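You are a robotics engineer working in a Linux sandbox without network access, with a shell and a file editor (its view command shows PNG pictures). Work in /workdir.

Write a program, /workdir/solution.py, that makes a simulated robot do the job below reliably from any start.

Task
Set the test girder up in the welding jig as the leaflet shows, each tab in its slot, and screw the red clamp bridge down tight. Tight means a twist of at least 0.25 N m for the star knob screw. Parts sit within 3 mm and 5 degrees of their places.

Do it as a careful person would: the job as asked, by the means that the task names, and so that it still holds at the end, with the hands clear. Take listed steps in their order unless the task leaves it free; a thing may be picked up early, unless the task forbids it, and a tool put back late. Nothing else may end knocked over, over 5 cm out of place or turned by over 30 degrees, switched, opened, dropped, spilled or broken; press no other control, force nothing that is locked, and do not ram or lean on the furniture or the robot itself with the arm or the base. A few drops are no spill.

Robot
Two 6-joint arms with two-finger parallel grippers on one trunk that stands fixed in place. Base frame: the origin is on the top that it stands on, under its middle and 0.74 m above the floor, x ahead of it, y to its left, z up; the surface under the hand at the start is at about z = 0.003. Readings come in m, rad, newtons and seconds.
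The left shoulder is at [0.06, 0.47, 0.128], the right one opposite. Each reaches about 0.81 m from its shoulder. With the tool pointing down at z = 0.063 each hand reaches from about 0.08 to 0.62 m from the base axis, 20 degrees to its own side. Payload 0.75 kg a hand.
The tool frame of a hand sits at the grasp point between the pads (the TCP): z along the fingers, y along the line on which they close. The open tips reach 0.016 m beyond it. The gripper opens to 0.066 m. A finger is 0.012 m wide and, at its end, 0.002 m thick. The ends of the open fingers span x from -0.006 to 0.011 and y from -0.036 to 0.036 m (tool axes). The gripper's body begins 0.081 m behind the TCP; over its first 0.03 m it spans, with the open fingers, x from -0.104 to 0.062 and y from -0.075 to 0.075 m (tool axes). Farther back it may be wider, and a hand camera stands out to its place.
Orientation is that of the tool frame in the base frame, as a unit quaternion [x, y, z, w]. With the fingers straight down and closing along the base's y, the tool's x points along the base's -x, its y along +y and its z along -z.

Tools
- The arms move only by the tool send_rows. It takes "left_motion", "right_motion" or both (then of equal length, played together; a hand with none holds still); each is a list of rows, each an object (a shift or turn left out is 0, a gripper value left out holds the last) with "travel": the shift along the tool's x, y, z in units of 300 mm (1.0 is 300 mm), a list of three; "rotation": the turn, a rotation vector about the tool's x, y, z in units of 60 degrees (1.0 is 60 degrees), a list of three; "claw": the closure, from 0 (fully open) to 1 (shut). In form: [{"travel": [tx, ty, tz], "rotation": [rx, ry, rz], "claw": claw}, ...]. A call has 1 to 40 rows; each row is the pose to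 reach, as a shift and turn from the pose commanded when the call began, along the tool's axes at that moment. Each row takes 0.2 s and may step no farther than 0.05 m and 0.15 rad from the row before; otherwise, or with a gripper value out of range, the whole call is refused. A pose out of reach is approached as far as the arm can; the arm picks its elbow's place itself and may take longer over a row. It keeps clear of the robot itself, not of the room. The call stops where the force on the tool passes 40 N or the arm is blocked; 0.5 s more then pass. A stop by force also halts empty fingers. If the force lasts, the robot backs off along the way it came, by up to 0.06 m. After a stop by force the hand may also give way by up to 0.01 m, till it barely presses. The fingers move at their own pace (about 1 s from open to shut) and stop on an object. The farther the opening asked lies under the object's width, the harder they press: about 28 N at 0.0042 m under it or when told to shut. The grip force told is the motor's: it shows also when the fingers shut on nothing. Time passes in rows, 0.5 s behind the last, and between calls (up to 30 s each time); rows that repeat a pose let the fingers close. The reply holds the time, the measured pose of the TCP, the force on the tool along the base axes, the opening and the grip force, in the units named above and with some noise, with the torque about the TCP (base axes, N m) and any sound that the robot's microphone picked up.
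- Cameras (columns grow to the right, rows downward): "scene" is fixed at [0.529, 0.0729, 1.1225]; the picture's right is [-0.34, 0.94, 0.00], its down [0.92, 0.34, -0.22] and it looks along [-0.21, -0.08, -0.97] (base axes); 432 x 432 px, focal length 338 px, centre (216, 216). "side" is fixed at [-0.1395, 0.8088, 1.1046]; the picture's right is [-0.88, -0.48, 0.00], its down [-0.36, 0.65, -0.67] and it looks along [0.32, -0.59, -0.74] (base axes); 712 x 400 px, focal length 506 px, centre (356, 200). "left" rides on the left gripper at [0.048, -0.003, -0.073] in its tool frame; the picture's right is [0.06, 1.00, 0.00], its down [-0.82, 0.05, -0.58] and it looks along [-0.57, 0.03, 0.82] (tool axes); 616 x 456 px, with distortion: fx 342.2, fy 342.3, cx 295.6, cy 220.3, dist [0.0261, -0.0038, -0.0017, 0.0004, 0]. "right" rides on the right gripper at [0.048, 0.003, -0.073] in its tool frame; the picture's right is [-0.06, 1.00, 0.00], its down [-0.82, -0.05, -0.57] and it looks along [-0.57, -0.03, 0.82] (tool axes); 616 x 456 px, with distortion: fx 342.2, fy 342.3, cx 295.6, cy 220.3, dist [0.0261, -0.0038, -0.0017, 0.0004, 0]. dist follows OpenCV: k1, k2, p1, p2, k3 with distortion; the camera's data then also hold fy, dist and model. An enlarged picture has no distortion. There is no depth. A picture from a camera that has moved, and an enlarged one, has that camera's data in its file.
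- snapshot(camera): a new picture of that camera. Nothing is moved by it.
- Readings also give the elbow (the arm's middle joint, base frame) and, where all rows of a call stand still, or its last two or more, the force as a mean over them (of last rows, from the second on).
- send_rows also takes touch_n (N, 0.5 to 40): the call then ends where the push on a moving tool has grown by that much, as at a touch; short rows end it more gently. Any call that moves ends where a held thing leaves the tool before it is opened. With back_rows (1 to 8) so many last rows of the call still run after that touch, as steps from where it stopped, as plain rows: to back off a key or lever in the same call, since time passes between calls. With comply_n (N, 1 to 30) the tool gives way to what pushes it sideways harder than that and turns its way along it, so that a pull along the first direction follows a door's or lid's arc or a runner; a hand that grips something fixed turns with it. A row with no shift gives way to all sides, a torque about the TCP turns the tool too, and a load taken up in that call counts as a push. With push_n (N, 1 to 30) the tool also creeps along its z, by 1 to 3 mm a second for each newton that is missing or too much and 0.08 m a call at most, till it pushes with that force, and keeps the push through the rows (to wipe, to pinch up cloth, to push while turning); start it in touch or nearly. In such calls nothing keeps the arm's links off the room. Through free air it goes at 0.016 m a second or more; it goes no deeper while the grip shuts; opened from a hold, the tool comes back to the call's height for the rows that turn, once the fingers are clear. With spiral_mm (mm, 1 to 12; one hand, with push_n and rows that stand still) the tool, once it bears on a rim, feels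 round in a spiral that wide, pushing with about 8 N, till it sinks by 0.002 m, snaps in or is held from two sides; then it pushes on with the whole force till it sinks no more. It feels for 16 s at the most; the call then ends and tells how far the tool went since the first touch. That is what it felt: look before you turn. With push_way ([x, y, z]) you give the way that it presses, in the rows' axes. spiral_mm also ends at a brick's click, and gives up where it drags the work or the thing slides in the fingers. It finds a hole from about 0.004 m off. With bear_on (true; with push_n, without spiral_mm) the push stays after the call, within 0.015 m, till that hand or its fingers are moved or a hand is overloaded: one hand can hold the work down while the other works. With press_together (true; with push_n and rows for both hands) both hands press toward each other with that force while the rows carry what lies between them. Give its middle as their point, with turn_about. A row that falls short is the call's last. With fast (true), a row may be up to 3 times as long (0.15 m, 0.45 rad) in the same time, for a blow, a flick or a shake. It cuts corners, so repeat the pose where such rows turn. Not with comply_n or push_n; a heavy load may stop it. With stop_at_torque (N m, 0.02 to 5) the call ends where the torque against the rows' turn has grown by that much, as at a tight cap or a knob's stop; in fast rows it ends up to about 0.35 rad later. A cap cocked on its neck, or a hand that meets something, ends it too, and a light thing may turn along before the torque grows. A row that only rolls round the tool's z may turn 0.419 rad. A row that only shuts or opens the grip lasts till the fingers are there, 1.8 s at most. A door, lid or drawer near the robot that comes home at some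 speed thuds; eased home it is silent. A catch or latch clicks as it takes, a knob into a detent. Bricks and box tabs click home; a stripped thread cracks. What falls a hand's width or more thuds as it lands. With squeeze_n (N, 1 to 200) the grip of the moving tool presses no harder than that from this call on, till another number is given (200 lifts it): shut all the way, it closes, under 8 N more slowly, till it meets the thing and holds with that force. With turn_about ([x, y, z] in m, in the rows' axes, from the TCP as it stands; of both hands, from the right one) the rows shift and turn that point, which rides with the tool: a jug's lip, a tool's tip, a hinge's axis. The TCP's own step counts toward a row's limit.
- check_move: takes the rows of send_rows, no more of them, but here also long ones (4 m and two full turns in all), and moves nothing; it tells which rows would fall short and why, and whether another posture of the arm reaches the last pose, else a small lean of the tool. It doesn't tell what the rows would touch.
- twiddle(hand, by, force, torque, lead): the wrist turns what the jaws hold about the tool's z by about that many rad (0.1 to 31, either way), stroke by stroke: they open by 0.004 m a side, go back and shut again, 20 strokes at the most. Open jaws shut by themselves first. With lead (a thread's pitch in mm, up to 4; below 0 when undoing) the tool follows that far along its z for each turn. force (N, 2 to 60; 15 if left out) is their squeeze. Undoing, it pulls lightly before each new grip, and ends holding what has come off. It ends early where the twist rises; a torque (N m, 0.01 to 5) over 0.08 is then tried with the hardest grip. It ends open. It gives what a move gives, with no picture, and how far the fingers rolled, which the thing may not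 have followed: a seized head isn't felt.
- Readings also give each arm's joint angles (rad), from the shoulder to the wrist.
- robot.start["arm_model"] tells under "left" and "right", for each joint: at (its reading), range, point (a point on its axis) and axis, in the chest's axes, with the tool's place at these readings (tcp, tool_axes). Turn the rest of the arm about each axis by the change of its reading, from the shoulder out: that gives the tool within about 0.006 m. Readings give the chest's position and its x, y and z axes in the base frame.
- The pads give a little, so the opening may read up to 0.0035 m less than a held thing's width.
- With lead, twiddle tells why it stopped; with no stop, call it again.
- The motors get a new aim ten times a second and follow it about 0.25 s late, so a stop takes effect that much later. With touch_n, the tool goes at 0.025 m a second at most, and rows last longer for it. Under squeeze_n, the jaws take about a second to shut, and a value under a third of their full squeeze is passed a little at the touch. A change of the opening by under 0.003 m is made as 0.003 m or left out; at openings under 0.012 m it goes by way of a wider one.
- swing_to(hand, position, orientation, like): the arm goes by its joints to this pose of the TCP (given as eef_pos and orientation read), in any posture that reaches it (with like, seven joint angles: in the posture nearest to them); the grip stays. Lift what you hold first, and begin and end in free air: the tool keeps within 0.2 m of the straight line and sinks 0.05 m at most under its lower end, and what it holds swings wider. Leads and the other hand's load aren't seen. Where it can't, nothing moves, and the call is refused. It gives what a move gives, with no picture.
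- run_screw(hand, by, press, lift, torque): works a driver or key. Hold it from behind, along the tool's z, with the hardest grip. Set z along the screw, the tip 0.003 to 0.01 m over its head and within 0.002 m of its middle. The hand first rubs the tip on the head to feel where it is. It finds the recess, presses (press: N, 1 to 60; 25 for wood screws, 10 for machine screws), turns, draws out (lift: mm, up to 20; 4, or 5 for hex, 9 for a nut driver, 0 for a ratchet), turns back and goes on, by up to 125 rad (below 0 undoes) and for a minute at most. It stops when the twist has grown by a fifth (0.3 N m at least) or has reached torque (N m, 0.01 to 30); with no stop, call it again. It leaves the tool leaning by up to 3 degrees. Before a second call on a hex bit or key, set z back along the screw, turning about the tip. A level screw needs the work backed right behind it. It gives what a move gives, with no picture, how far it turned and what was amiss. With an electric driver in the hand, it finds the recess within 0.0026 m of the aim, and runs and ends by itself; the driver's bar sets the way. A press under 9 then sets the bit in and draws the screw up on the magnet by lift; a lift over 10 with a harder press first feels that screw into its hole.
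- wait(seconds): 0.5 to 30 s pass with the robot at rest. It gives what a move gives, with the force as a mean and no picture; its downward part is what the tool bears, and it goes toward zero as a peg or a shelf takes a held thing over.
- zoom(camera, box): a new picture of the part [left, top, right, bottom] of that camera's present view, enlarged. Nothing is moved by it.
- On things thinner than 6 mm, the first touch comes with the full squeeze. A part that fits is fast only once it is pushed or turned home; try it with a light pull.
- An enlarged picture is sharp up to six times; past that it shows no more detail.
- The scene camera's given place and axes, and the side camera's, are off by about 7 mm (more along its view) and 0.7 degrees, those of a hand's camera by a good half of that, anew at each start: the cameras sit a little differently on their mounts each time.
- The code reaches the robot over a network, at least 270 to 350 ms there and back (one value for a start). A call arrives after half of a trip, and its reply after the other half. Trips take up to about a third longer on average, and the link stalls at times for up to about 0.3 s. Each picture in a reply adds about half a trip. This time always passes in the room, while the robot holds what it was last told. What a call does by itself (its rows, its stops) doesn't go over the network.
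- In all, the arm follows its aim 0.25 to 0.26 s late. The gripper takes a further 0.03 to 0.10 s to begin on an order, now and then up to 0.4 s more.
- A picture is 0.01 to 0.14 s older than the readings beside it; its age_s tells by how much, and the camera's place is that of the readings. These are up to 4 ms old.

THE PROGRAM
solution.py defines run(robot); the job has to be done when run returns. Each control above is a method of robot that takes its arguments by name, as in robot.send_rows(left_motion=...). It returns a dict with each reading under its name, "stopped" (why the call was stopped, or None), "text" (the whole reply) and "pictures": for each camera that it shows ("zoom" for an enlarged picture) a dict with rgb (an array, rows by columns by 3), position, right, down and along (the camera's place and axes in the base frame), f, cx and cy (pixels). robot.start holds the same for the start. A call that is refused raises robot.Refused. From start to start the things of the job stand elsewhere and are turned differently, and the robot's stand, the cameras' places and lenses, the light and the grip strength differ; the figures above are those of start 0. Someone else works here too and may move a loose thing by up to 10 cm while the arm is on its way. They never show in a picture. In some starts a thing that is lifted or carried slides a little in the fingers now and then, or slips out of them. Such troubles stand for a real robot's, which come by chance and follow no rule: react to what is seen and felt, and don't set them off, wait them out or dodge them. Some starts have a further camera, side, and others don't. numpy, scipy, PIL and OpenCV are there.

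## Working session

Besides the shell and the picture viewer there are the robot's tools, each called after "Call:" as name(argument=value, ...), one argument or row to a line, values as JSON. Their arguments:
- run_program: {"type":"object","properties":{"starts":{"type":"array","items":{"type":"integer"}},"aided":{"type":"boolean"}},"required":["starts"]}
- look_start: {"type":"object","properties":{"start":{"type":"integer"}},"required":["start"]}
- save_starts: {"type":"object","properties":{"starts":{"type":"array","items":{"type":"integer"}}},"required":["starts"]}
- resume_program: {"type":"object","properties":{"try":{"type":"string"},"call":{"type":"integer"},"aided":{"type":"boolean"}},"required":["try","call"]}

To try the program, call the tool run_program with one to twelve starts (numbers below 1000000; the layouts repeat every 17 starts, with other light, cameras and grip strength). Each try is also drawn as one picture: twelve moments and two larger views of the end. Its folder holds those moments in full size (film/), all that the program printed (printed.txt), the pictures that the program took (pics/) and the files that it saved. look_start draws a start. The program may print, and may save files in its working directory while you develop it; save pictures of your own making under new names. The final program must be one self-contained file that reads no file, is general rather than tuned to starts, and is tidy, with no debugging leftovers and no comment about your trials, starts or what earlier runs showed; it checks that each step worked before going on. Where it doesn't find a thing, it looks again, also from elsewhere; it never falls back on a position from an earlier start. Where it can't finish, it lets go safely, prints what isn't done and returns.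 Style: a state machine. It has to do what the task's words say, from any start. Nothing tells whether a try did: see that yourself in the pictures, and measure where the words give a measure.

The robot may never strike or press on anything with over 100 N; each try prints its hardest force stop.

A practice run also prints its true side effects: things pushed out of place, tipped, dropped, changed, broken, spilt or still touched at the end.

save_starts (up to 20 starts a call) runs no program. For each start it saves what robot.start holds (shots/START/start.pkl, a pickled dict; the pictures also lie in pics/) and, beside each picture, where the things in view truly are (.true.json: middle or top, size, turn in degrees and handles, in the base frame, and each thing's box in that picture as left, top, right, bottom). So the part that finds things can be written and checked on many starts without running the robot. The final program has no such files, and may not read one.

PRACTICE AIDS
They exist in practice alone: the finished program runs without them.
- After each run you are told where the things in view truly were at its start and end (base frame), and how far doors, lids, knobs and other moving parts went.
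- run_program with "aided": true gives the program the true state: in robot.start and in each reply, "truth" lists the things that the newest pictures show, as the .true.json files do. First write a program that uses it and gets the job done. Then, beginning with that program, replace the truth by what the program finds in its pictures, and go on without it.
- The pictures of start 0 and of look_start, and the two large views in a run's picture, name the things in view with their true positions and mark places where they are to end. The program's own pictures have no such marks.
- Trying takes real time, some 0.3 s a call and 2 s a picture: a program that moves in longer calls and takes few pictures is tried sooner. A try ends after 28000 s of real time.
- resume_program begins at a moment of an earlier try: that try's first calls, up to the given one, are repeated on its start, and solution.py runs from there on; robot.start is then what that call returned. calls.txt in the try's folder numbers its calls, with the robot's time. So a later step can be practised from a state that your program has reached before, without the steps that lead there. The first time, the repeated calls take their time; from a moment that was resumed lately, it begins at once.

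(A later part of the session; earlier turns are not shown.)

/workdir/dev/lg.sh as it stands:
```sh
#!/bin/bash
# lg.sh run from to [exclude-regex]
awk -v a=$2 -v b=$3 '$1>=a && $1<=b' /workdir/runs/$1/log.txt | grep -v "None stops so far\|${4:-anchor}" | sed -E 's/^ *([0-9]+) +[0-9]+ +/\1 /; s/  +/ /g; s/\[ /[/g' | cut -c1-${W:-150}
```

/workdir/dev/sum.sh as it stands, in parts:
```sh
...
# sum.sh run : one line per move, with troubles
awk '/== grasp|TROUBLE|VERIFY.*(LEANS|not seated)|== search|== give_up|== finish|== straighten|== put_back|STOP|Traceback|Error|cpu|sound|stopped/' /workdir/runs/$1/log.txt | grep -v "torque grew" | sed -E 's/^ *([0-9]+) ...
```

```bash
cd /workdir; W=170 dev/lg.sh 030_start40 790 862 'anchor\|follow\|claw\|sync'; echo; W=170 dev/lg.sh 030_start40 975 1008 'follow\|claw\|sync'
```

```text
790 track r+l star knob screw True g0 m32/30/28/27 s0.45 a87 st3.6 [1.5 -1.5 0.3] [0.1 0.3 -4. ]° slip 0.0 0.5 at [323.8 46.5 142.9] 
790 GAUGE toes [-0.3 0.3 0.1] turn [0.1 0. 0.5] hold [-0.6 0.1 -1.8] [-4. 0.4 0.7]°
790 == release 
793 == verify 
795 track r+l star knob screw True g1 m23/33 s0.41 a91 st2.1 [-0. -0. -0.1] [-0.4 0.1 -102.3]° slip 0.2 0.2 at [323.8 46.3 143.1] 
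795 VERIFY star knob screw seated [-0.3 0. 0. ] [0. 0. 0.]°
795 == choose 
795 == tighten 
800 track l star knob screw True g1 m1/20 s0.64 a38 st3.2 [0.6 3.3 1.5] [0.9 0. -10.8]° at [224.2 46.6 144.5] 
804 advance left 3 short -0.5 miss [-1.2 -0.1 -0.5] [0.2 0.3 0.1]° w55.6 F [1. -3. 5.]
804 == turn 
807 roll left to -2.69 q -2.693 twist 0.02 [-0.8 1. -1.2] w58.8 
808 track l star knob screw True g0 m29/27 s0.56 a44 st0.7 [-0.2 0.1 0.1] [0. -0.1 0. ]° at [224. 46.6 144.6] 
813 roll left to 2.69 q 2.691 twist 0.01 [-0.2 -0.4 1.6] w38.4 
813 == turn 
817 roll left to -2.69 q -2.687 twist 0.03 [1. 0.1 1.2] w57.6 
818 track l star knob screw True g1 m11/24 s0.59 a45 st2.4 [0.3 -2.6 -0.1] [-1.8 0.7 2.1]° at [224.6 44.7 144.5] 
823 roll left to 2.69 q 2.692 twist -0.02 [-0.6 0.1 0.1] w38.8 
823 == turn 
827 roll left to -2.69 q -2.691 twist -0.01 [0.5 0.9 0.8] w57.6 
828 track l star knob screw True g0 m31/27 s0.59 a45 st1.8 [-0.4 0.4 -0.5] [-0.2 -0.1 1.4]° at [224.1 45.1 144.1] 
833 roll left to 2.69 q 2.690 twist -0.02 [-0. -1.2 0.2] w39.2 
833 == turn 
837 roll left to -2.69 q -2.683 twist -0.01 [1.2 0.9 -0.2] w58.0 
838 track l star knob screw True g1 m17/26 s0.59 a46 st2.4 [-1.3 -1.9 -0.1] [0.1 -0.2 0.6]° at [222.8 43.2 144. ] 
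843 roll left to 2.69 q 2.691 twist 0.03 [-0.5 -0.9 0. ] w38.8 
843 == turn 
847 roll left to -2.69 q -2.687 twist -0.04 [0.2 0.2 -1.2] w57.6 
848 track l star knob screw True g0 m31/26 s0.56 a46 st1.0 [0.1 0.2 -0.1] [-0.3 -0.1 -0.1]° at [222.8 43.4 143.9] 
848 !! TROUBLE the star knob screw does not go down
848 == recover 
849 call wait {'seconds': 1} None 
851 == choose 
851 == inspect left star knob screw [223. 43. 144.] -> jig [-50. 0. 94.] lean 11/9 cost 0.5
854 find 1 star knob screw 1.3s
854 find 1 star knob screw 2.5s
860 find 3 star knob screw 10.0s 0.44[224. 44. 145.] t1 
860 track l+l+l star knob screw True g0 m32 s0.41 a97 st0.1 [0.1 0. 0.2] [0. 0.1 0.1]° at [224. 43.8 144.9] 
860 cpu 15 s
860 == grasp left star knob screw [224. 44. 145.] -> jig [-50. 0. 94.] lean 11/9 cost 0.5

976 find 1 star knob screw 2.0s
978 find 1 star knob screw 1.3s
980 find 1 star knob screw 1.5s
982 anchor right block OK s0.89 a112 st0.9 [0. 0.4 0.2] [0.1 0.1 -0. ]°
982 find 1 star knob screw 1.7s
984 anchor left jig OK s0.90 a20 st0.4 [-0.1 0. 0. ] [-0. 0. -0.]°
984 find 1 star knob screw 2.0s
986 anchor left jig OK s0.39 a48 st1.2 [-0. 0.4 0.2] [-0.1 0. 0. ]°
986 find 1 star knob screw 1.5s
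988 anchor left rack OK s0.71 a162 st1.1 [0.1 0.4 -0.1] [0. 0.1 0.1]°
988 find 1 star knob screw 1.0s
988 VERIFY star knob screw not seated [0.5 -0. 1.6] [-0.4 0.8 -0. ]°
988 cpu 81 s
988 == choose 
988 == search 
999 anchor scene jig OK s0.67 a447 st2.7 [-15.8 -5.6 3.8] [0.3 -0.8 0. ]°
999 find 1 star knob screw 4.5s 0.55[223. 52. 139.] t16 
999 == choose 
999 == inspect left star knob screw [223. 52. 139.] -> jig [-50. 0. 94.] lean 10/9 cost 0.5
1001 anchor left jig OK s0.60 a286 st5.3 [-2.4 0.5 -0.7] [-0.1 -0.5 -0.1]°
1001 find 1 star knob screw 1.2s
1001 find 1 star knob screw 2.4s
1003 anchor left jig OK s0.48 a455 st5.1 [-1. 0.9 -2.1] [-0.2 -0.3 -0.1]°
1005 anchor left jig OK s0.55 a486 st5.2 [-2.3 0. 1.1] [0. -0.5 0. ]°
1007 anchor left jig OK s0.51 a377 st0.8 [-0.3 -0.3 -0.2] [0. -0. -0.]°
1007 find 3 star knob screw 10.3s
1007 cpu 15 s
1007 == choose 
1007 == search 
```

```bash
cd /workdir; W=190 dev/lg.sh 030_start40 687 745 'anchor\|follow\|claw\|sync\|track'; echo; W=190 dev/lg.sh 030_start40 860 915 'anchor\|follow\|claw\|sync'; python dev/show.py 030_start40 4 400 738 739 743 800 795:all 854:find:raw 860:all 1007:anchor:all
```

```text
687 find 1 star knob screw 0.8s 0.82[451. -353. 118.] t0 
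687 == grasp right star knob screw [452. -353. 117.] -> jig [-50. 0. 94.] lean 20/20 cost 0.6
695 advance right 4 short 0.1 miss [-0.1 -1.4 -0. ] [-0.1 0.1 0.1]° w55.6 F [1. 1. 4.]
697 == carry 
698 HOLD [-0.1 0.1 -0.5] [-0.4 -1. 0.6]°
703 GAUGE toes [4. -2.2 103. ] turn [-0.9 -1.3 0.4] hold [1.7 0.2 6.9] [-0. 1.5 -2.5]°
703 == line_up 
707 GAUGE toes [1.1 -0.1 93.4] turn [-0.2 -0.1 0. ] hold [0.3 -0.5 -1.3] [0.1 -0.2 0. ]°
707 == insert 
718 advance right 11 short -0.7 miss [-1.2 -0.4 -0.7] [0.3 -0.2 -0.1]° w38.4 F [5. 15. 3.]
720 GAUGE toes [-0.3 -0.4 18.1] turn [0.2 -0.3 -0.1] hold [-0.1 -0.1 0. ] [0.1 0.2 0. ]°
720 == line_up 
725 GAUGE toes [-0.1 -1.6 5.6] turn [0.1 -0. 0.1] hold [-0.2 0. 0. ] [-0.1 -0.3 -0. ]°
729 GAUGE toes [-1.3 -0.9 5.2] turn [0. -0.4 0.2] hold [0.2 -0.2 0.2] [-0. -0. 0.1]°
732 GAUGE toes [-0.3 -1. 5.4] turn [-0.2 -0.1 0.4] hold [-0. 0.3 0.3] [0. -0.2 0.2]°
732 == insert 
734 advance right 2 short 1.5 miss [-1. 1.1 1.5] [0.3 -0. 0.2]° w38.4 F [1. 3. 10.]
736 GAUGE toes [0. -1.5 2.1] turn [-0.8 -0.3 0.3] hold [0.4 -0. -0.4] [-0.1 1.2 -0.1]°
736 == release 
739 == verify 
741 VERIFY star knob screw seated [-0.5 -2.2 0. ] [0. 0. 0.]°
741 == choose 
741 == inspect right star knob screw [511. -275. 22.] -> jig [50. 0. 94.] lean 22/70 cost 4.9
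744 find 1 star knob screw 1.1s 0.67[513. -276. 19.] t81 
744 == grasp right star knob screw [513. -274. 22.] -> jig [50. 0. 94.] lean 19/82 cost 5.2

860 find 3 star knob screw 10.0s 0.44[224. 44. 145.] t1 
860 track l+l+l star knob screw True g0 m32 s0.41 a97 st0.1 [0.1 0. 0.2] [0. 0.1 0.1]° at [224. 43.8 144.9] 
860 cpu 15 s
860 == grasp left star knob screw [224. 44. 145.] -> jig [-50. 0. 94.] lean 11/9 cost 0.5
863 track l star knob screw True g0 m15/9 s0.54 a34 st1.2 [-1. -0.5 -0.7] [-0.1 -0.2 0.4]° at [222.9 43.4 144.1] 
868 advance left 4 short -0.2 miss [-0.6 -0.3 -0.1] [-0. 0. -0.2]° w55.6 F [2. -2. 6.]
870 == carry 
871 track l star knob screw True g0 m61/57/55/54 s0.77 a64 st1.7 [-0.3 -1.1 0.3] [0.3 -0.4 0.5]° at [222.1 43.4 243.7] 
871 HOLD [-0.5 0.1 -0. ] [-0.5 0.5 -0.5]°
876 track l+r clamp bridge True g0 m180 s0.82 a182 st8.9 [-0.4 -2.1 -0. ] [0. -0. 3.]° slip 0.6 1.0 at [273.2 44.7 108.5] 
876 track l+r star knob screw True g0 m111/107/105/104 s0.69 a117 st1.9 [-0.2 -0.6 0.2] [0.1 0.1 0. ]° slip 0.0 1.3 at [225.2 48.2 247.2] 
876 GAUGE toes [2.5 4.9 104.9] turn [-0.3 0. -0.1] hold [-0.5 1.1 -0.4] [-0.1 0.1 -0.1]°
876 == line_up 
881 track l+r clamp bridge True g0 m223 s0.83 a188 st2.9 [-0. -0.2 -0. ] [-0. -0. 0.1]° slip 0.4 0.4 at [273.2 44.5 108.5] 
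881 track l+r star knob screw True g0 m100/97/92/89 s0.67 a113 st3.5 [-1.1 0.1 -0.3] [-0. 0.2 -0.1]° slip 0.0 2.1 at [221.2 43.2 234.2] 
881 GAUGE toes [-1.3 0.8 92.7] turn [0.1 -0. -0.4] hold [0.6 -1. 0.5] [0.1 -0. -0. ]°
884 track l+r clamp bridge True g0 m226 s0.82 a189 st2.5 [0. -0.1 0. ] [-0. -0. -0.]° slip 0.3 0.3 at [273.2 44.4 108.5] 
884 track l+r star knob screw True g0 m101/96/95/92 s0.68 a113 st3.1 [-0.3 -0.6 0.3] [-0.1 0.1 -0. ]° slip 0.0 2.1 at [222. 42.4 233.7] 
884 GAUGE toes [-0.7 0.6 92.2] turn [0.3 0.1 0.2] hold [0. -0.2 -0. ] [-0. 0. -0.]°
884 == insert 
896 advance left 12 short 8.3 miss [-0. 0.2 8.3] [-0.7 -0.5 -0.2]° w38.8 F [4. -10. 4.]
898 track l+r clamp bridge True g0 m248 s0.77 a221 st3.6 [0.1 -0.3 -0. ] [-0.1 -0. 0.1]° slip 0.6 0.5 at [273.3 44.2 108.5] 
898 track l+r star knob screw True g0 m63/59/58/56 s0.59 a86 st2.2 [-0.1 -0.6 0.3] [-0.1 0.1 -0.1]° slip 0.0 0.9 at [223.2 42. 169.4] 
898 GAUGE toes [0.7 -1.5 26.9] turn [-0.6 -0.3 -0.3] hold [-0.1 -0.1 -0.1] [-0. -0.1 0. ]°
898 == line_up 
902 track l+r star knob screw True g0 m24/19/20/16 s0.46 a66 st2.7 [0.1 -0.4 0.3] [0. 0. -0.2]° slip 0.0 1.2 at [224.1 42.7 148.2] 
902 GAUGE toes [-0.4 -1.9 5.9] turn [0.4 0.3 1.4] hold [0.2 0.1 0.1] [-0.1 0.1 0.1]°
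907 track l+r star knob screw True g0 m3/-0/-2/-3 s0.38 a55 st2.8 [0.1 0.4 0.7] [2.3 -0. -0.4]° slip 0.0 0.8 at [224. 41.5 149.3] 
907 GAUGE toes [0.5 1.4 6.8] turn [2.7 -0.2 1.3] hold [1. -0. -0.7] [0.5 2.4 0.4]°
910 track l+r star knob screw False g0 m-0/-6/-7/-9 s0.36 a52 st1.6 slip 0.0 0.3 at [224.1 45.2 149.2] 
910 track l+r star knob screw False g1 m-27/-16/-91/-84/-79/-75 s0.36 a50 st4.0 slip 0.0 1.5 at [224.1 45.2 149.2] 
910 track l+r star knob screw True g0 m-0 s0.36 a52 st1.6 [-0.2 -0.1 0.5] [1. 0.1 -0.1]° slip 0.0 0.3 at [224. 44.7 149.8] 
910 GAUGE toes [0.1 1.2 6.8] turn [1.1 -0. -0.1] hold [0.3 -0.1 -0.2] [0.2 1. -0. ]°
910 == insert 
912 advance left 2 short -1.0 miss [-1.3 -3.3 -1. ] [-0.3 -0. 0. ]° w38.4 F [3. -7. 15.]
914 track l+r star knob screw True g1 m-13/-2/-4/-6/-18 s0.38 a53 st3.0 [1. 2.6 3. ] [0.2 0.7 -0.6]° slip 0.0 1.1 at [224.4 45.5 144.6] 
914 GAUGE toes [-0.7 -0.5 1.6] turn [-0.3 0.7 -0.1] hold [2.6 0.4 -3.5] [0.7 0. 0.3]°
914 == release Traceback (most recent call last):
  File "/workdir/dev/show.py", line 27, in <module>
    mont([crop(run,i,size) for i in items],'/tmp/s.png',cols,None,items)
          ~~~~^^^^^^^^^^^^
  File "/workdir/dev/show.py", line 16, in crop
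    d,v=view_of(run,fs[-1]); B=d['bodies']; sc=3
                    ~~^^^^
IndexError: list index out of range
```

View /tmp/s.png

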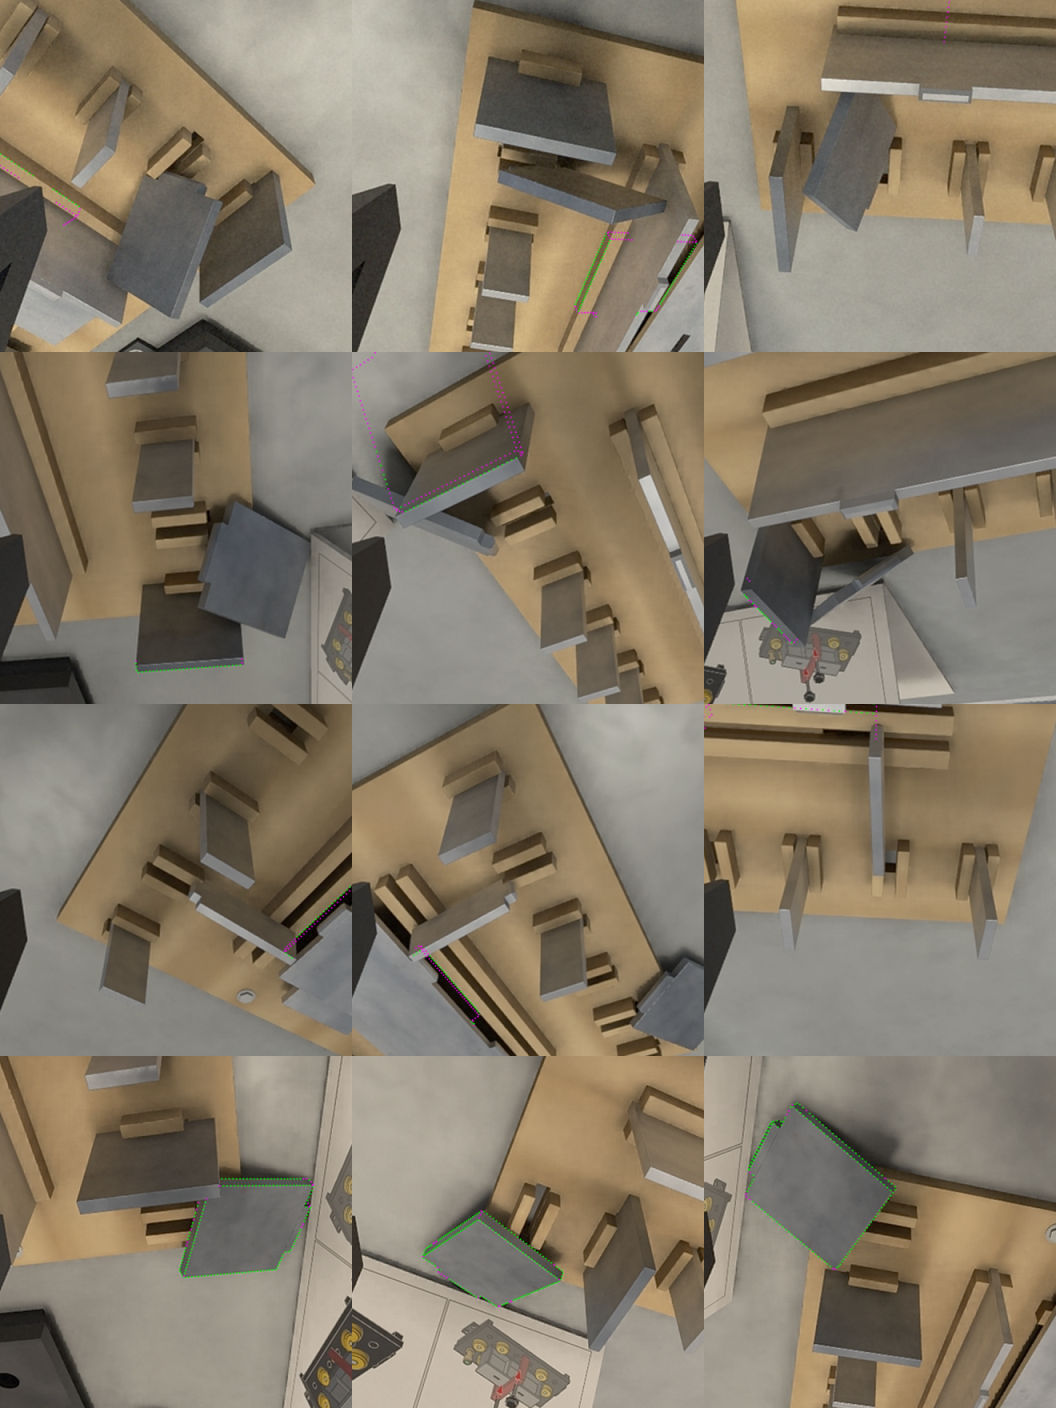

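```bash
cd /workdir; ls runs/030_start40/fit | awk -F_ '$1>=718 && $1<=743 || $1>=896 && $1<=925' | tr '\n' ' '; python dev/show.py 030_start40 4 380 719 720 731 732 735 736 740 741 901 902 906 907
```

```text
0719_anchor.pkl 0719_track_bridge_seated.pkl 0719_track_screw.pkl 0720_anchor.pkl 0720_track_bridge_seated.pkl 0720_track_screw.pkl 0724_anchor.pkl 0724_track_screw.pkl 0725_anchor.pkl 0725_track_screw.pkl 0728_anchor.pkl 0728_track_screw.pkl 0729_anchor.pkl 0729_track_screw.pkl 0731_anchor.pkl 0731_track_screw.pkl 0732_track_screw.pkl 0735_anchor.pkl 0735_track_screw.pkl 0736_anchor.pkl 0736_track_screw.pkl 0740_anchor.pkl 0740_track_screw.pkl 0741_anchor.pkl 0741_track_screw.pkl 0897_anchor.pkl 0897_track_bridge_seated.pkl 0897_track_screw.pkl 0898_anchor.pkl 0898_track_bridge_seated.pkl 0898_track_screw.pkl 0901_anchor.pkl 0901_track_screw.pkl 0902_track_screw.pkl 0906_anchor.pkl 0906_track_screw.pkl 0907_anchor.pkl 0907_track_screw.pkl 0909_anchor.pkl 0909_track_screw.pkl 0910_track_screw.pkl 0913_anchor.pkl 0913_track_screw.pkl 0914_track_screw.pkl 0918_anchor.pkl 0918_track_screw.pkl 0919_track_screw.pkl 0922_anchor.pkl 0922_find_screw.pkl 0924_anchor.pkl 0924_find_screw.pkl 
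```

View /tmp/s.png

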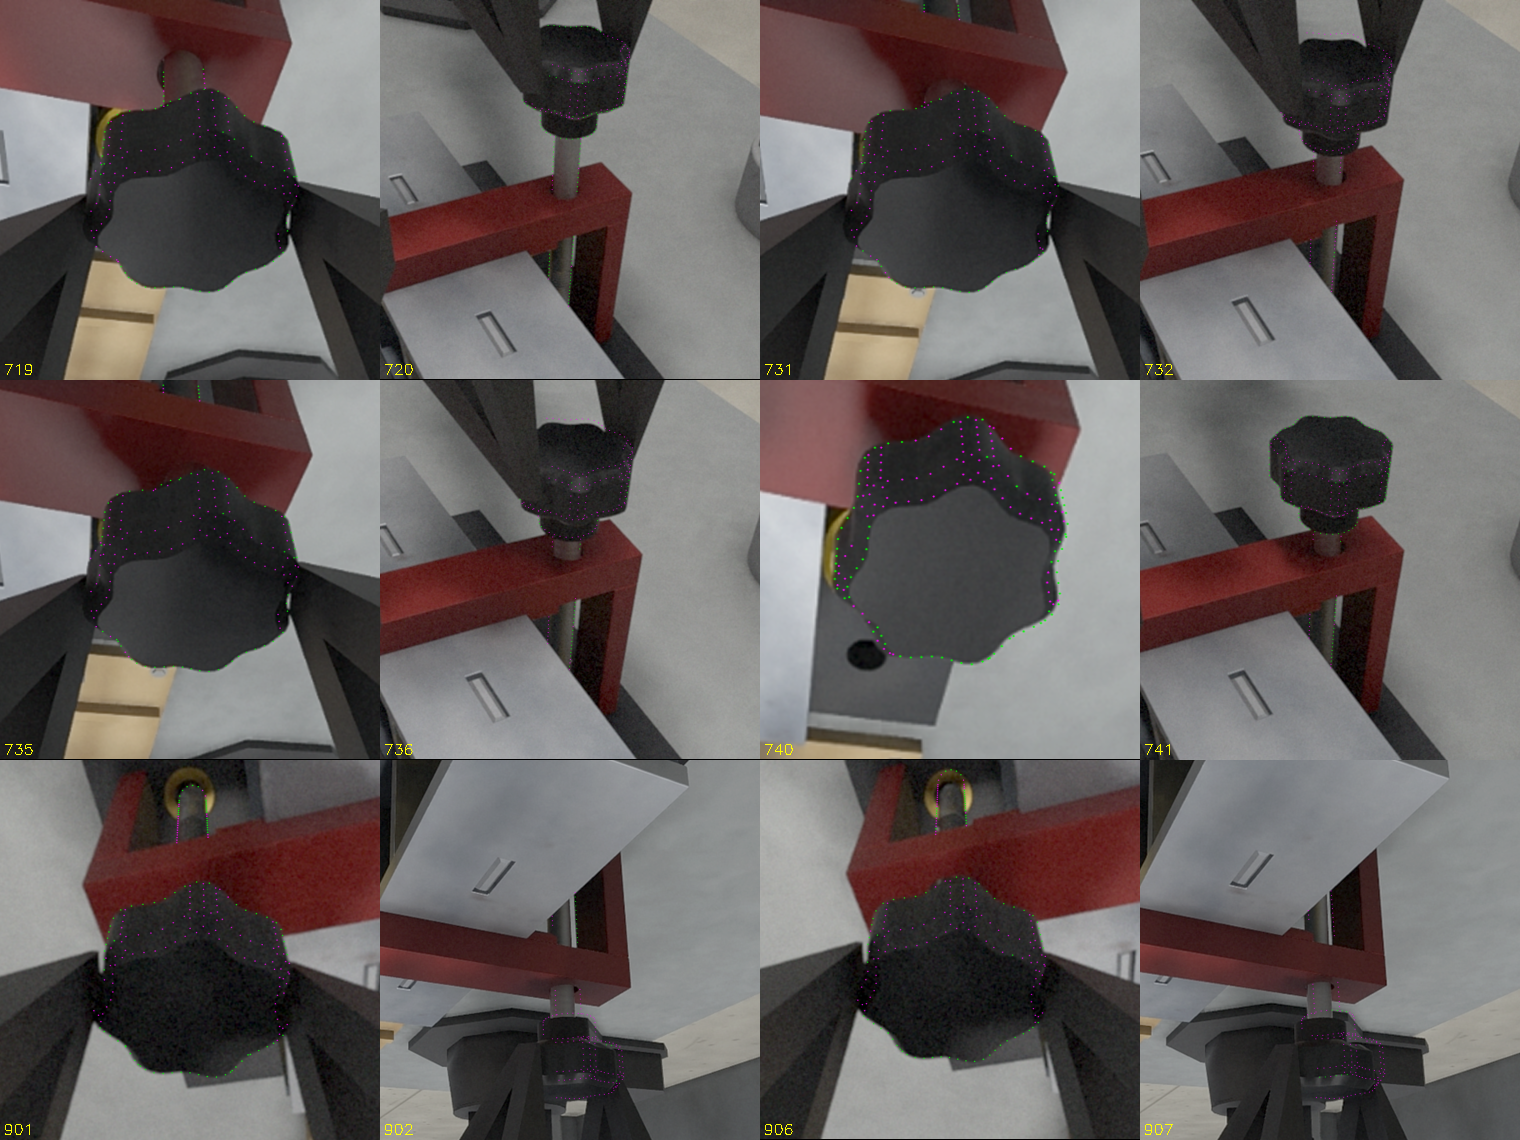

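```bash
cd /workdir; cat src/b_shape.py; for r in 022_start70 022_start71 028_start103 030_start34 030_start38 030_start40; do echo $r; awk '/== grasp.*screw/{f=1} f&&/GAUGE|VERIFY|TROUBLE/' runs/$r/log.txt | grep -B2 VERIFY | grep -v '^--' | sed -E 's/^ *([0-9]+) +[0-9]+ +/\1 /; s/  +/ /g; s/\[ /[/g; s/hold.*//; s/star knob screw//' | tr '\n' ' '; echo; done
```

```text
from a_geom import *  # dev

# ---------------------------------------------------------------- shapes

PLAIN, YELLOW, GREEN, RED, BLACK, WOOD = range(6)


class Shape:
    """Convex solids, which hide and collide, and sampled edges, which are matched to pictures.

    Sizes are given in millimetres and kept in metres.
    """

    def __init__(self, paint=PLAIN, pitch=2.5):
        self.paint, self.pitch = paint, pitch
        self.solids, self.corners, self.samples, self.flanks, self.filling = [], [], [], [], []

    def solid(self, corners, paint=None):
        corners = np.array(corners, float) * MM
        if paint is None:
            self.filling += [corners.mean(0) + (corner - corners.mean(0)) * k for corner in corners for k in (0.4, 0.7)]
        planes = np.unique(ConvexHull(corners).equations.round(7), axis=0)
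        self.solids.append(planes)
        self.corners.append(corners)

    def add(self, points, tangent, face_a, face_b, inward, paint, weight):
        paint = self.paint if paint is None else paint
        parts = np.broadcast_arrays(np.array(points) * MM, tangent, face_a, face_b, inward)
        self.samples.append(np.hstack([*parts, np.tile([paint, weight, self.pitch * MM], (len(points), 1))]))

    def edge(self, a, b, face_a, face_b, inward=None, paint=None, weight=1.0):
        a, b = np.array(a, float), np.array(b, float)
        count = max(1, round(norm(b - a) / self.pitch))
        share = (np.arange(count) + 0.5) / count
        inward = -unit(np.add(face_a, face_b)) if inward is None else inward
        self.add(a + share[:, None] * (b - a), unit(b - a), face_a, face_b, inward, paint, weight)

    def block(self, corners, paint=None, weight=1.0):
        """A convex solid with all its edges."""
        self.solid(corners)
        hull = ConvexHull(corners)
        for i, k in itertools.product(range(len(hull.simplices) if weight else 0), range(3)):
            j = hull.neighbors[i, k]
            a, b = hull.equations[[i, j], :3]
            if i < j and a @ b < 0.999:
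                self.edge(*hull.points[np.delete(hull.simplices[i], k)], a, b, None, paint, weight)

    def box(self, xs, ys, zs, paint=None, weight=1.0):
        self.block(list(itertools.product(xs, ys, zs)), paint, weight)

    def fuse(self):
        """Leave out the edges along which two of the solids meet."""
        samples = np.vstack(self.samples)
        touched = sum((samples[:, :3] @ s[:, :3].T + s[:, 3]).max(1) < 0.05 * MM for s in self.solids)
        self.samples = [samples[touched < 2]]
        return self

    def slot(self, x, y, z, width, length, face=Z):
        ring = np.array([(x + i * width / 2, y + j * length / 2, z) for i, j in ((-1, -1), (1, -1), (1, 1), (-1, 1))])
        for a, b in zip(ring, np.roll(ring, -1, axis=0)):
            self.edge(a, b, face, face, unit(np.cross(Z, b - a)), PLAIN)

    def round(self, radius):
        count = max(12, round(2 * math.pi * radius / self.pitch))
        t = np.arange(count) * 2 * math.pi / count
        return np.column_stack([np.cos(t), np.sin(t), 0 * t])

    def mark(self, centre, radius, paint=PLAIN, inside=True, face=Z, weight=1.0):
        """A circle on a flat face, with the paint inside or outside it."""
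        out = self.round(radius)
        self.add(centre + out * radius, np.cross(Z, out), face, face, -out if inside else out, paint, weight)

    def lathe(self, profile, at=(0, 0), paint=None, weight=1.0):
        """A convex turned piece from (radius, z) pairs that run upward."""
        base = np.array([at[0], at[1], 0.0])
        t = np.arange(12) * math.pi / 6
        self.solid([base + (r * math.cos(a), r * math.sin(a), z) for r, z in profile for a in t], paint)
        if not weight:
            return
        slopes = [(0, -1)] + [unit((b[1] - a[1], a[0] - b[0])) for a, b in zip(profile, profile[1:])] + [(0, 1)]
        for (radius, z), below, above in zip(profile, slopes, slopes[1:]):
            out = self.round(radius)
            a, b = out * below[0] + Z * below[1], out * above[0] + Z * above[1]
            self.add(base + out * radius + Z * z, np.cross(Z, out), a, b, -units(a + b), paint, weight)
        for (r0, z0), (r1, z1) in zip(profile, profile[1:]):
            if r0 == r1:
                look = (self.paint if paint is None else paint, weight, self.pitch * MM)
                self.flanks.append((base * MM, r0 * MM, z0 * MM, z1 * MM, *look))

    def done(self, grain=5):
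        """Finish the shape; `cloud` covers its solids with points about a grain apart."""
        cloud = []
        for corners in self.corners:
            for a, b, c in corners[ConvexHull(corners).simplices]:
                n = int(max(norm(b - a), norm(c - b), norm(a - c)) / (grain * MM)) + 1
                i, j = np.tril_indices(n + 1)
                cloud.append(a + np.outer(i - j, b - a) / n + np.outer(j, c - a) / n)
        cloud = np.vstack(cloud)
        thinned = cloud[np.unique(np.rint(cloud / (grain * MM)), axis=0, return_index=True)[1]]
        self.cloud = np.vstack([thinned] + self.corners)
        self.samples = np.vstack(self.samples) if self.samples else np.zeros((0, 18))
        self.planes = np.vstack(self.solids)
        self.starts = np.cumsum([0] + [len(s) for s in self.solids[:-1]])
        self.hull = np.vstack(self.corners)
        self.middle = (self.hull.min(0) + self.hull.max(0)) / 2
        self.half = np.ptp(self.hull, axis=0) / 2
        self.radius = np.linalg.norm(self.hull - self.middle, axis=1).max()
        return self

    def outline(self, eye):
        """Edge samples facing an eye given in the shape's frame: point, tangent, inward, paint, weight, pitch."""
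        s = self.samples
        ray = units(eye - s[:, :3])
        a, b = (ray * s[:, 6:9]).sum(1), (ray * s[:, 9:12]).sum(1)
        marking = (s[:, 6:9] * s[:, 9:12]).sum(1) > 0.999
        crease = (a > 0) & (b > 0) & ~marking
        keep = np.where(marking, a > 0.2, np.where(crease, np.minimum(a, b) > 0.15, np.maximum(a, b) > 0))
        rows = [np.column_stack([s[:, :6], s[:, 12:15], np.where(crease, PLAIN, s[:, 15]),
                                 s[:, 16] * np.where(crease, 0.05 if self.paint == BLACK else 0.6, 1.0), s[:, 17]])[keep]]
        for base, radius, low, high, paint, weight, pitch in self.flanks:
            toward = (eye - base) * (1, 1, 0)
            if norm(toward) < radius * 1.2:
                continue
            count = max(2, round((high - low) / pitch))
            levels = low + (np.arange(count) + 0.5) / count * (high - low)
            for side in (-1, 1):
                out = rot(Z * side * math.acos(radius / norm(toward))) @ unit(toward)
                rows.append(np.column_stack([base + out * radius + levels[:, None] * Z,
                                             np.tile(np.r_[Z, -out, paint, weight, pitch], (count, 1))]))
        return np.vstack(rows)

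    def hides(self, eye, points, grown=-0.25 * MM):
        """Which of the points lie behind a solid, seen from the eye (both in the shape's frame)."""
        start = self.planes[:, :3] @ eye + self.planes[:, 3] - grown
        slope = (points - eye) @ self.planes[:, :3].T
        t = -start / np.where(np.abs(slope) < 1e-12, 1e-12, slope)
        enter = np.maximum.reduceat(np.where(slope < 0, t, -np.inf), self.starts, axis=1)
        leave = np.minimum.reduceat(np.where(slope >= 0, t, np.inf), self.starts, axis=1)
        return (np.maximum(enter, 0) < np.minimum(leave, 1)).any(1)

    def distance(self, points, most):
        """About how far the nearest of the points is from a solid, up to `most`; below zero inside."""
        points = points[(np.abs(points - self.middle) < self.half + most).all(1)]
        if not len(points):
            return most
        beyond = points @ self.planes[:, :3].T + self.planes[:, 3]
        return min(most, float(np.maximum.reduceat(beyond, self.starts, axis=1).min()))


class Body:
    """A shape at a pose in the base frame."""

    def __init__(self, shape, at, name=""):
        self.shape, self.pose, self.name = shape, at, name

    @property
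    def place(self):
        return self.pose[:3, 3]

    @property
    def middle(self):
        return apply(self.pose, self.shape.middle)

    def hides(self, eye, points, grown=-0.25 * MM):
        rays = units(points - eye)
        away = self.middle - eye
        near = np.linalg.norm(np.cross(rays, away), axis=1) < self.shape.radius + abs(grown)
        out = np.zeros(len(points), bool)
        if near.any():
            back = inv(self.pose)
            out[near] = self.shape.hides(apply(back, eye), apply(back, points[near]), grown)
        return out

    @property
    def bottom(self):
        return float((self.shape.hull @ self.pose[2, :3]).min() + self.pose[2, 3])

    @property
    def toes(self):
        """Its lowest corners, in its own frame."""
        return self.shape.hull[apply(self.pose, self.shape.hull)[:, 2] < self.bottom + 0.5 * MM]

    def distance(self, other, most):
        """About how far the two bodies are apart, up to `most`."""
        if norm(self.middle - other.middle) > self.shape.radius + other.shape.radius + most:
            return most
        across = inv(self.pose) @ other.pose
        if (np.abs(apply(across, other.shape.middle) - self.shape.middle)
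                > self.shape.half + np.abs(across[:3, :3]) @ other.shape.half + most).any():
            return most
        small, large = sorted((self, other), key=lambda body: body.shape.radius)
        across = inv(large.pose) @ small.pose
        most = large.shape.distance(apply(across, small.shape.cloud), most)
        return small.shape.distance(apply(inv(across), large.shape.cloud), most)


def room(movers, obstacles, most):
    """The least distance of some bodies from the obstacles and from the table, up to `most`."""
    places = np.array([body.middle for body in obstacles]).reshape(-1, 3)
    sizes = np.array([body.shape.radius for body in obstacles])
    for mover in movers:
        most = min(most, mover.bottom)
        for i in np.flatnonzero(np.linalg.norm(places - mover.middle, axis=1) < sizes + mover.shape.radius + most):
            most = mover.distance(obstacles[i], most)
    return most
022_start70
783 GAUGE toes [0.5 -0.1 6.8] turn [0.2 -0. -0.1]  787 GAUGE toes [0.4 -0.5 0.3] turn [0.2 0.1 -0.1]  792 VERIFY  seated [0.2 -1. 0. ] [0. 0. 0.]° 831 GAUGE toes [-0.8 -0.2 7.3] turn [-0.3 0.2 0. ]  835 GAUGE toes [-0.2 1.1 -0.1] turn [0.5 0.1 0. ]  840 VERIFY  seated [-0.6 -0.1 0. ] [0. 0. 0.]° 
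022_start71
809 GAUGE toes [-0.4 -0.4 4.1] turn [-0.2 0.2 0. ]  813 GAUGE toes [0.2 0.1 0.2] turn [0.2 -0.1 0.2]  818 VERIFY  seated [-0.1 -0.2 0. ] [0. 0. 0.]° 863 GAUGE toes [0.4 -1. 6.8] turn [-0.7 -0.1 -0.1]  867 GAUGE toes [0.2 -0.3 0.3] turn [-0.5 -0.3 -0.1]  872 VERIFY  seated [-0.2 0.2 0. ] [0. 0. 0.]° 
028_start103
343 GAUGE toes [-0.1 -1. 42.5] turn [-0.3 0.2 -0. ]  355 GAUGE toes [-0.3 -1.9 -3.2] turn [-1.2 1.4 1. ]  360 VERIFY  not seated [0.3 -2.1 -3.2] [-0.4 0.1 -0. ]° 387 GAUGE toes [0.7 -0.2 24. ] turn [-0.2 -0.1 -0. ]  394 GAUGE toes [0.5 0.4 0.2] turn [-0.2 -0. 0. ]  399 VERIFY stop disc seated [0.4 0.4 0. ] [0. 0. 0.]° 422 GAUGE toes [-0.2 -0.7 23.8] turn [-0.1 -0. -0.1]  429 GAUGE toes [0.4 0.4 -0. ] turn [0. -0.1 -0.5]  434 VERIFY brass stud seated [-0.1 0.2 0. ] [0. 0. 0.]° 462 GAUGE toes [-0.4 -0.4 19.5] turn [0.3 -0.1 -0.5]  468 GAUGE toes [0.9 -0.8 0.5] turn [-0.5 -0.1 -0.2]  473 VERIFY bottom flange seated [0.9 -1. 0. ] [0. 0. -0.3]° 512 GAUGE toes [-0.2 0.2 10.5] turn [0. 0.2 0.1]  517 GAUGE toes [0.2 -0.1 -0.1] turn [0.2 0. 0.1]  522 VERIFY web seated [0.9 -0.9 0. ] [0. 0. -0.2]° 557 GAUGE toes [0.1 0.1 10.6] turn [0.1 -0. -0. ]  562 GAUGE toes [-0.2 -0.7 0.4] turn [0.1 -0.2 -0.3]  567 VERIFY stiffener seated [0.8 -1.4 0. ] [0. 0. -0.3]° 596 GAUGE toes [-0.3 0.2 9.6] turn [-0. 0. 0.6]  600 GAUGE toes [-0.6 -0.6 0.3] turn [0.3 0.1 0.8]  605 VERIFY stiffener seated [0.3 -1. 0. ] [0. 0. -1.9]° 636 GAUGE toes [-0.1 -0.2 9.4] turn [-0.3 -0. 0.2]  640 GAUGE toes [0.4 -0.3 0.1] turn [0.4 -0. 0.1]  645 VERIFY stiffener seated [1.2 -1.3 0. ] [0. 0. -0.2]° 685 GAUGE toes [0.6 -0.5 10.1] turn [-0.2 0. -0.6]  690 GAUGE toes [0.9 -0.7 -0. ] turn [-0.1 -0.9 0.3]  695 VERIFY stiffener seated [1.3 -1.4 0. ] [0. 0. -0.6]° 724 GAUGE toes [0.1 -0.1 9.7] turn [0.1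 -0.1 -0. ]  729 GAUGE toes [0.2 -0.5 -0.3] turn [0.2 -0.1 -0.1]  734 VERIFY end plate seated [1.2 -0.9 0. ] [0. 0. -0.3]° 760 GAUGE toes [-0.2 0.2 8.2] turn [-0. 0. -0.2]  764 GAUGE toes [0. -0.6 -0.2] turn [0.2 -0.1 -0.1]  769 VERIFY end plate seated [0.5 -1.4 0. ] [0. 0. -0.5]° 794 GAUGE toes [0.1 0.1 9.1] turn [0.2 0.1 -0.2]  798 GAUGE toes [-0. -0.1 -0.2] turn [-0. -0. -0.1]  803 VERIFY top flange seated [0.8 -0.7 0. ] [0. 0. -0.3]° 824 VERIFY clamp bridge not seated [2.4 -1.5 -0.6] [-0.2 0.2 -0.2]° 852 GAUGE toes [0.5 0.1 10. ] turn [0.2 -0.3 0.2]  857 GAUGE toes [0.7 -1.2 0.2] turn [0.1 -0. -0.2]  862 VERIFY clamp bridge seated [1.6 -2.3 0. ] [0. 0. -0.5]° 940 GAUGE toes [-0.5 -0.4 42.8] turn [0.1 0. 0.1]  950 GAUGE toes [1.2 0.8 -1.6] turn [0.4 -0.2 -0.3]  955 VERIFY  not seated [1.2 -0.4 -1.5] [0.3 0. -0. ]° 
030_start34
748 GAUGE toes [0.2 -0.5 6.5] turn [-0.2 0.1 0.2]  752 GAUGE toes [0.4 0.3 0.1] turn [0.3 -0.2 -0.4]  757 VERIFY  seated [0.2 -0.3 0. ] [0. 0. 0.]° 796 GAUGE toes [-0.3 -0.6 6.3] turn [-0.5 0. -0.2]  800 GAUGE toes [-0.1 -0.5 0.1] turn [-0.2 -0.2 0.1]  805 VERIFY  seated [-0.2 -0.2 0. ] [0. 0. 0.]° 
030_start38
864 GAUGE toes [0.2 0.3 7.5] turn [0.2 -0.2 0. ]  868 GAUGE toes [-0.1 -0.5 -0.1] turn [-0.2 -0.3 0.2]  873 VERIFY  seated [-0.2 -0.2 0. ] [0. 0. 0.]° 909 GAUGE toes [-0. -0.4 4.9] turn [0.1 0. -0.1]  913 GAUGE toes [0.1 -0.8 0.1] turn [-0.2 -0. 0.1]  918 VERIFY  seated [-0. -0.5 0. ] [0. 0. 0.]° 
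030_start40
732 GAUGE toes [-0.3 -1. 5.4] turn [-0.2 -0.1 0.4]  736 GAUGE toes [0. -1.5 2.1] turn [-0.8 -0.3 0.3]  741 VERIFY  seated [-0.5 -2.2 0. ] [0. 0. 0.]° 786 GAUGE toes [0.1 0.2 7. ] turn [-0. 0.1 0.3]  790 GAUGE toes [-0.3 0.3 0.1] turn [0.1 0. 0.5]  795 VERIFY  seated [-0.3 0. 0. ] [0. 0. 0.]° 910 GAUGE toes [0.1 1.2 6.8] turn [1.1 -0. -0.1]  914 GAUGE toes [-0.7 -0.5 1.6] turn [-0.3 0.7 -0.1]  988 VERIFY  not seated [0.5 -0. 1.6] [-0.4 0.8 -0. ]° 
```

```bash
cd /workdir; W=190 dev/lg.sh 030_start35 508 542 'anchor\|sync'; ls runs/030_start35/fit | awk -F_ '$1>=519 && $1<=540' | grep find | tr '\n' ' '; grep "find 3" runs/030_start35/log.txt | cut -c1-150 | head -5;  python dev/show.py 030_start35 3 500 523:all:full 525:all:full 527:all:full
```

```text
508 claw left 66.0 -> 65.8 moved [-0.2 0. -0.2] [-0. 0. -0.]°
509 track l stiffener True g0 m9 s0.55 a17 st0.2 [-0.3 0. -0.1] [0.1 0.2 0. ]° at [466.4 600.9 39.4] ERR [0. 0.7 -0.3] tilt 0/0
509 track l stiffener True g0 m9/6 s0.56 a18 st0.2 [-0. -0. -0.] [0.1 0.2 -0.3]° at [466.2 555.8 39.4] ERR [0.1 0.6 -0.3] tilt 0/1
509 == grasp left stiffener [466. 556. 39.] -> jig [-16. 28. 6.] lean 0/0 cost 0.3
510 follow left 1 miss [-0.1 0.8 1.6] [-0. -0.2 0. ]° at [467. 556. 116.] w65.8 F [-10. -3. -2.]
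511 claw left 23.0 -> 23.3 moved [0.2 0.1 -0.5] [-0. 0.2 0. ]°
512 track l stiffener True g0 m5/-0 s0.50 a18 st1.0 [0.1 -0.1 -0.8] [0.1 0. -1.5]° at [466.3 555.6 38.6] ERR [0.2 0.5 -1.2] tilt 0/1
513 follow left 3 miss [-0.3 -0.1 -0.2] [0.3 -0. -0.1]° at [466. 556. 88.] w23.3 F [2. 1. 4.]
516 advance left 3 short -0.7 miss [-0.3 -0.7 -0.6] [0.1 -0. -0.3]° w23.3 F [1. 1. 5.]
517 claw left 0.0 -> 4.1 moved [-0.2 0. -0.8] [-0. 0.1 -0. ]°
518 call send_rows {} stopped in row 8 (left hand): the held thing left the tool; the commanded pose is now the measured one stopped in row 8 (left hand): the held thing left the tool; the c
519 !! TROUBLE the left arm stopped: stopped in row 8 (left hand): the held thing left the tool; the commanded pose is now the measured one
519 == recover 
520 call wait {'seconds': 1} None 
520 == choose 
520 == retrace 
521 follow left 1 miss [-0.9 0.2 -0.9] [-0.1 0.5 -0.2]° at [373. 522. 193.] w0.0 F [10. 3. 2.]
522 claw left 66.0 -> 66.0 moved [-1.2 0.2 -0.5] [0.1 0. 0. ]°
524 follow left 1 miss [0.9 0.3 1.1] [0.5 -0.2 0.3]° at [485. 650. 195.] w66.0 F [-13. -6. -5.]
526 follow left 1 miss [-0.7 -0.5 0.7] [-0.2 -0.2 -0.2]° at [540. 490. 195.] w66.0 F [-16. 0. -7.]
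527 find 3 stiffener 11.9s
528 follow left 1 miss [-0.5 0.1 0.8] [-0.1 -0.1 0. ]° at [528. 524. 300.] w66.0 F [1. -0. -6.]
529 find 1 stiffener 3.5s
531 follow left 1 miss [-0.4 -1.1 0.6] [0.1 -0.2 -0.2]° at [431. 151. 210.] w66.0 F [-16. 12. -8.]
532 find 1 stiffener 2.8s
533 follow right 1 miss [-1.1 -0.3 1.2] [-0.1 -0.1 -0.2]° at [386. -199. 238.] w66.0 F [11. 10. 5.]
534 find 1 stiffener 2.8s
535 follow left 1 miss [0.7 1. -0.3] [0.1 -0.1 0.2]° at [298. 14. 243.] w66.0 F [3. -5. -2.]
536 find 1 stiffener 3.2s
537 follow left 1 miss [-0.3 -1.9 1. ] [-0.1 0.3 -0.1]° at [433. 401. 301.] w66.0 F [12. -3. 8.]
538 find 1 stiffener 3.3s
539 follow right 1 miss [-1.2 1.2 -0.1] [0. 0.3 -0.1]° at [386. -98. 238.] w66.0 F [-13. -16. -10.]
540 find 1 stiffener 2.8s 0.58[531. -14. 36.] t90 ERR [229.5 -135.9 -27.2] tilt 0/90
540 cpu 32 s
540 == choose 
540 == inspect left stiffener [466. 601. 39.] -> jig [-16. 28. 6.] lean 9/10 cost 0.3
541 follow left 1 miss [-0.6 0.5 -1.7] [-0.1 0.1 0.1]° at [404. 550. 173.] w66.0 F [10. 1. 2.]
542 track l stiffener True g0 m10/7 s0.56 a18 st0.2 [-0.1 -0.2 -0. ] [-0.1 0.1 -0.5]° at [466.3 600.8 39.4] ERR [-0. 0.6 -0.4] tilt 0/0
542 == grasp left stiffener [466. 601. 39.] -> jig [-16. 28. 6.] lean 9/10 cost 0.3
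0523_find_stiffener.pkl 0525_find_stiffener.pkl 0527_find_stiffener.pkl 0529_find_stiffener.pkl 0532_find_stiffener.pkl 0534_find_stiffener.pkl 0536_find_stiffener.pkl 0538_find_stiffener.pkl 0540_find_stiffener.pkl  527  1208    find 3 stiffener 11.9s
 583  1369    find 3 stiffener 8.9s
 624  1540    find 3 stiffener 7.2s
 664  1718    find 3 stiffener 7.4s
 704  1896    find 3 stiffener 6.9s
```

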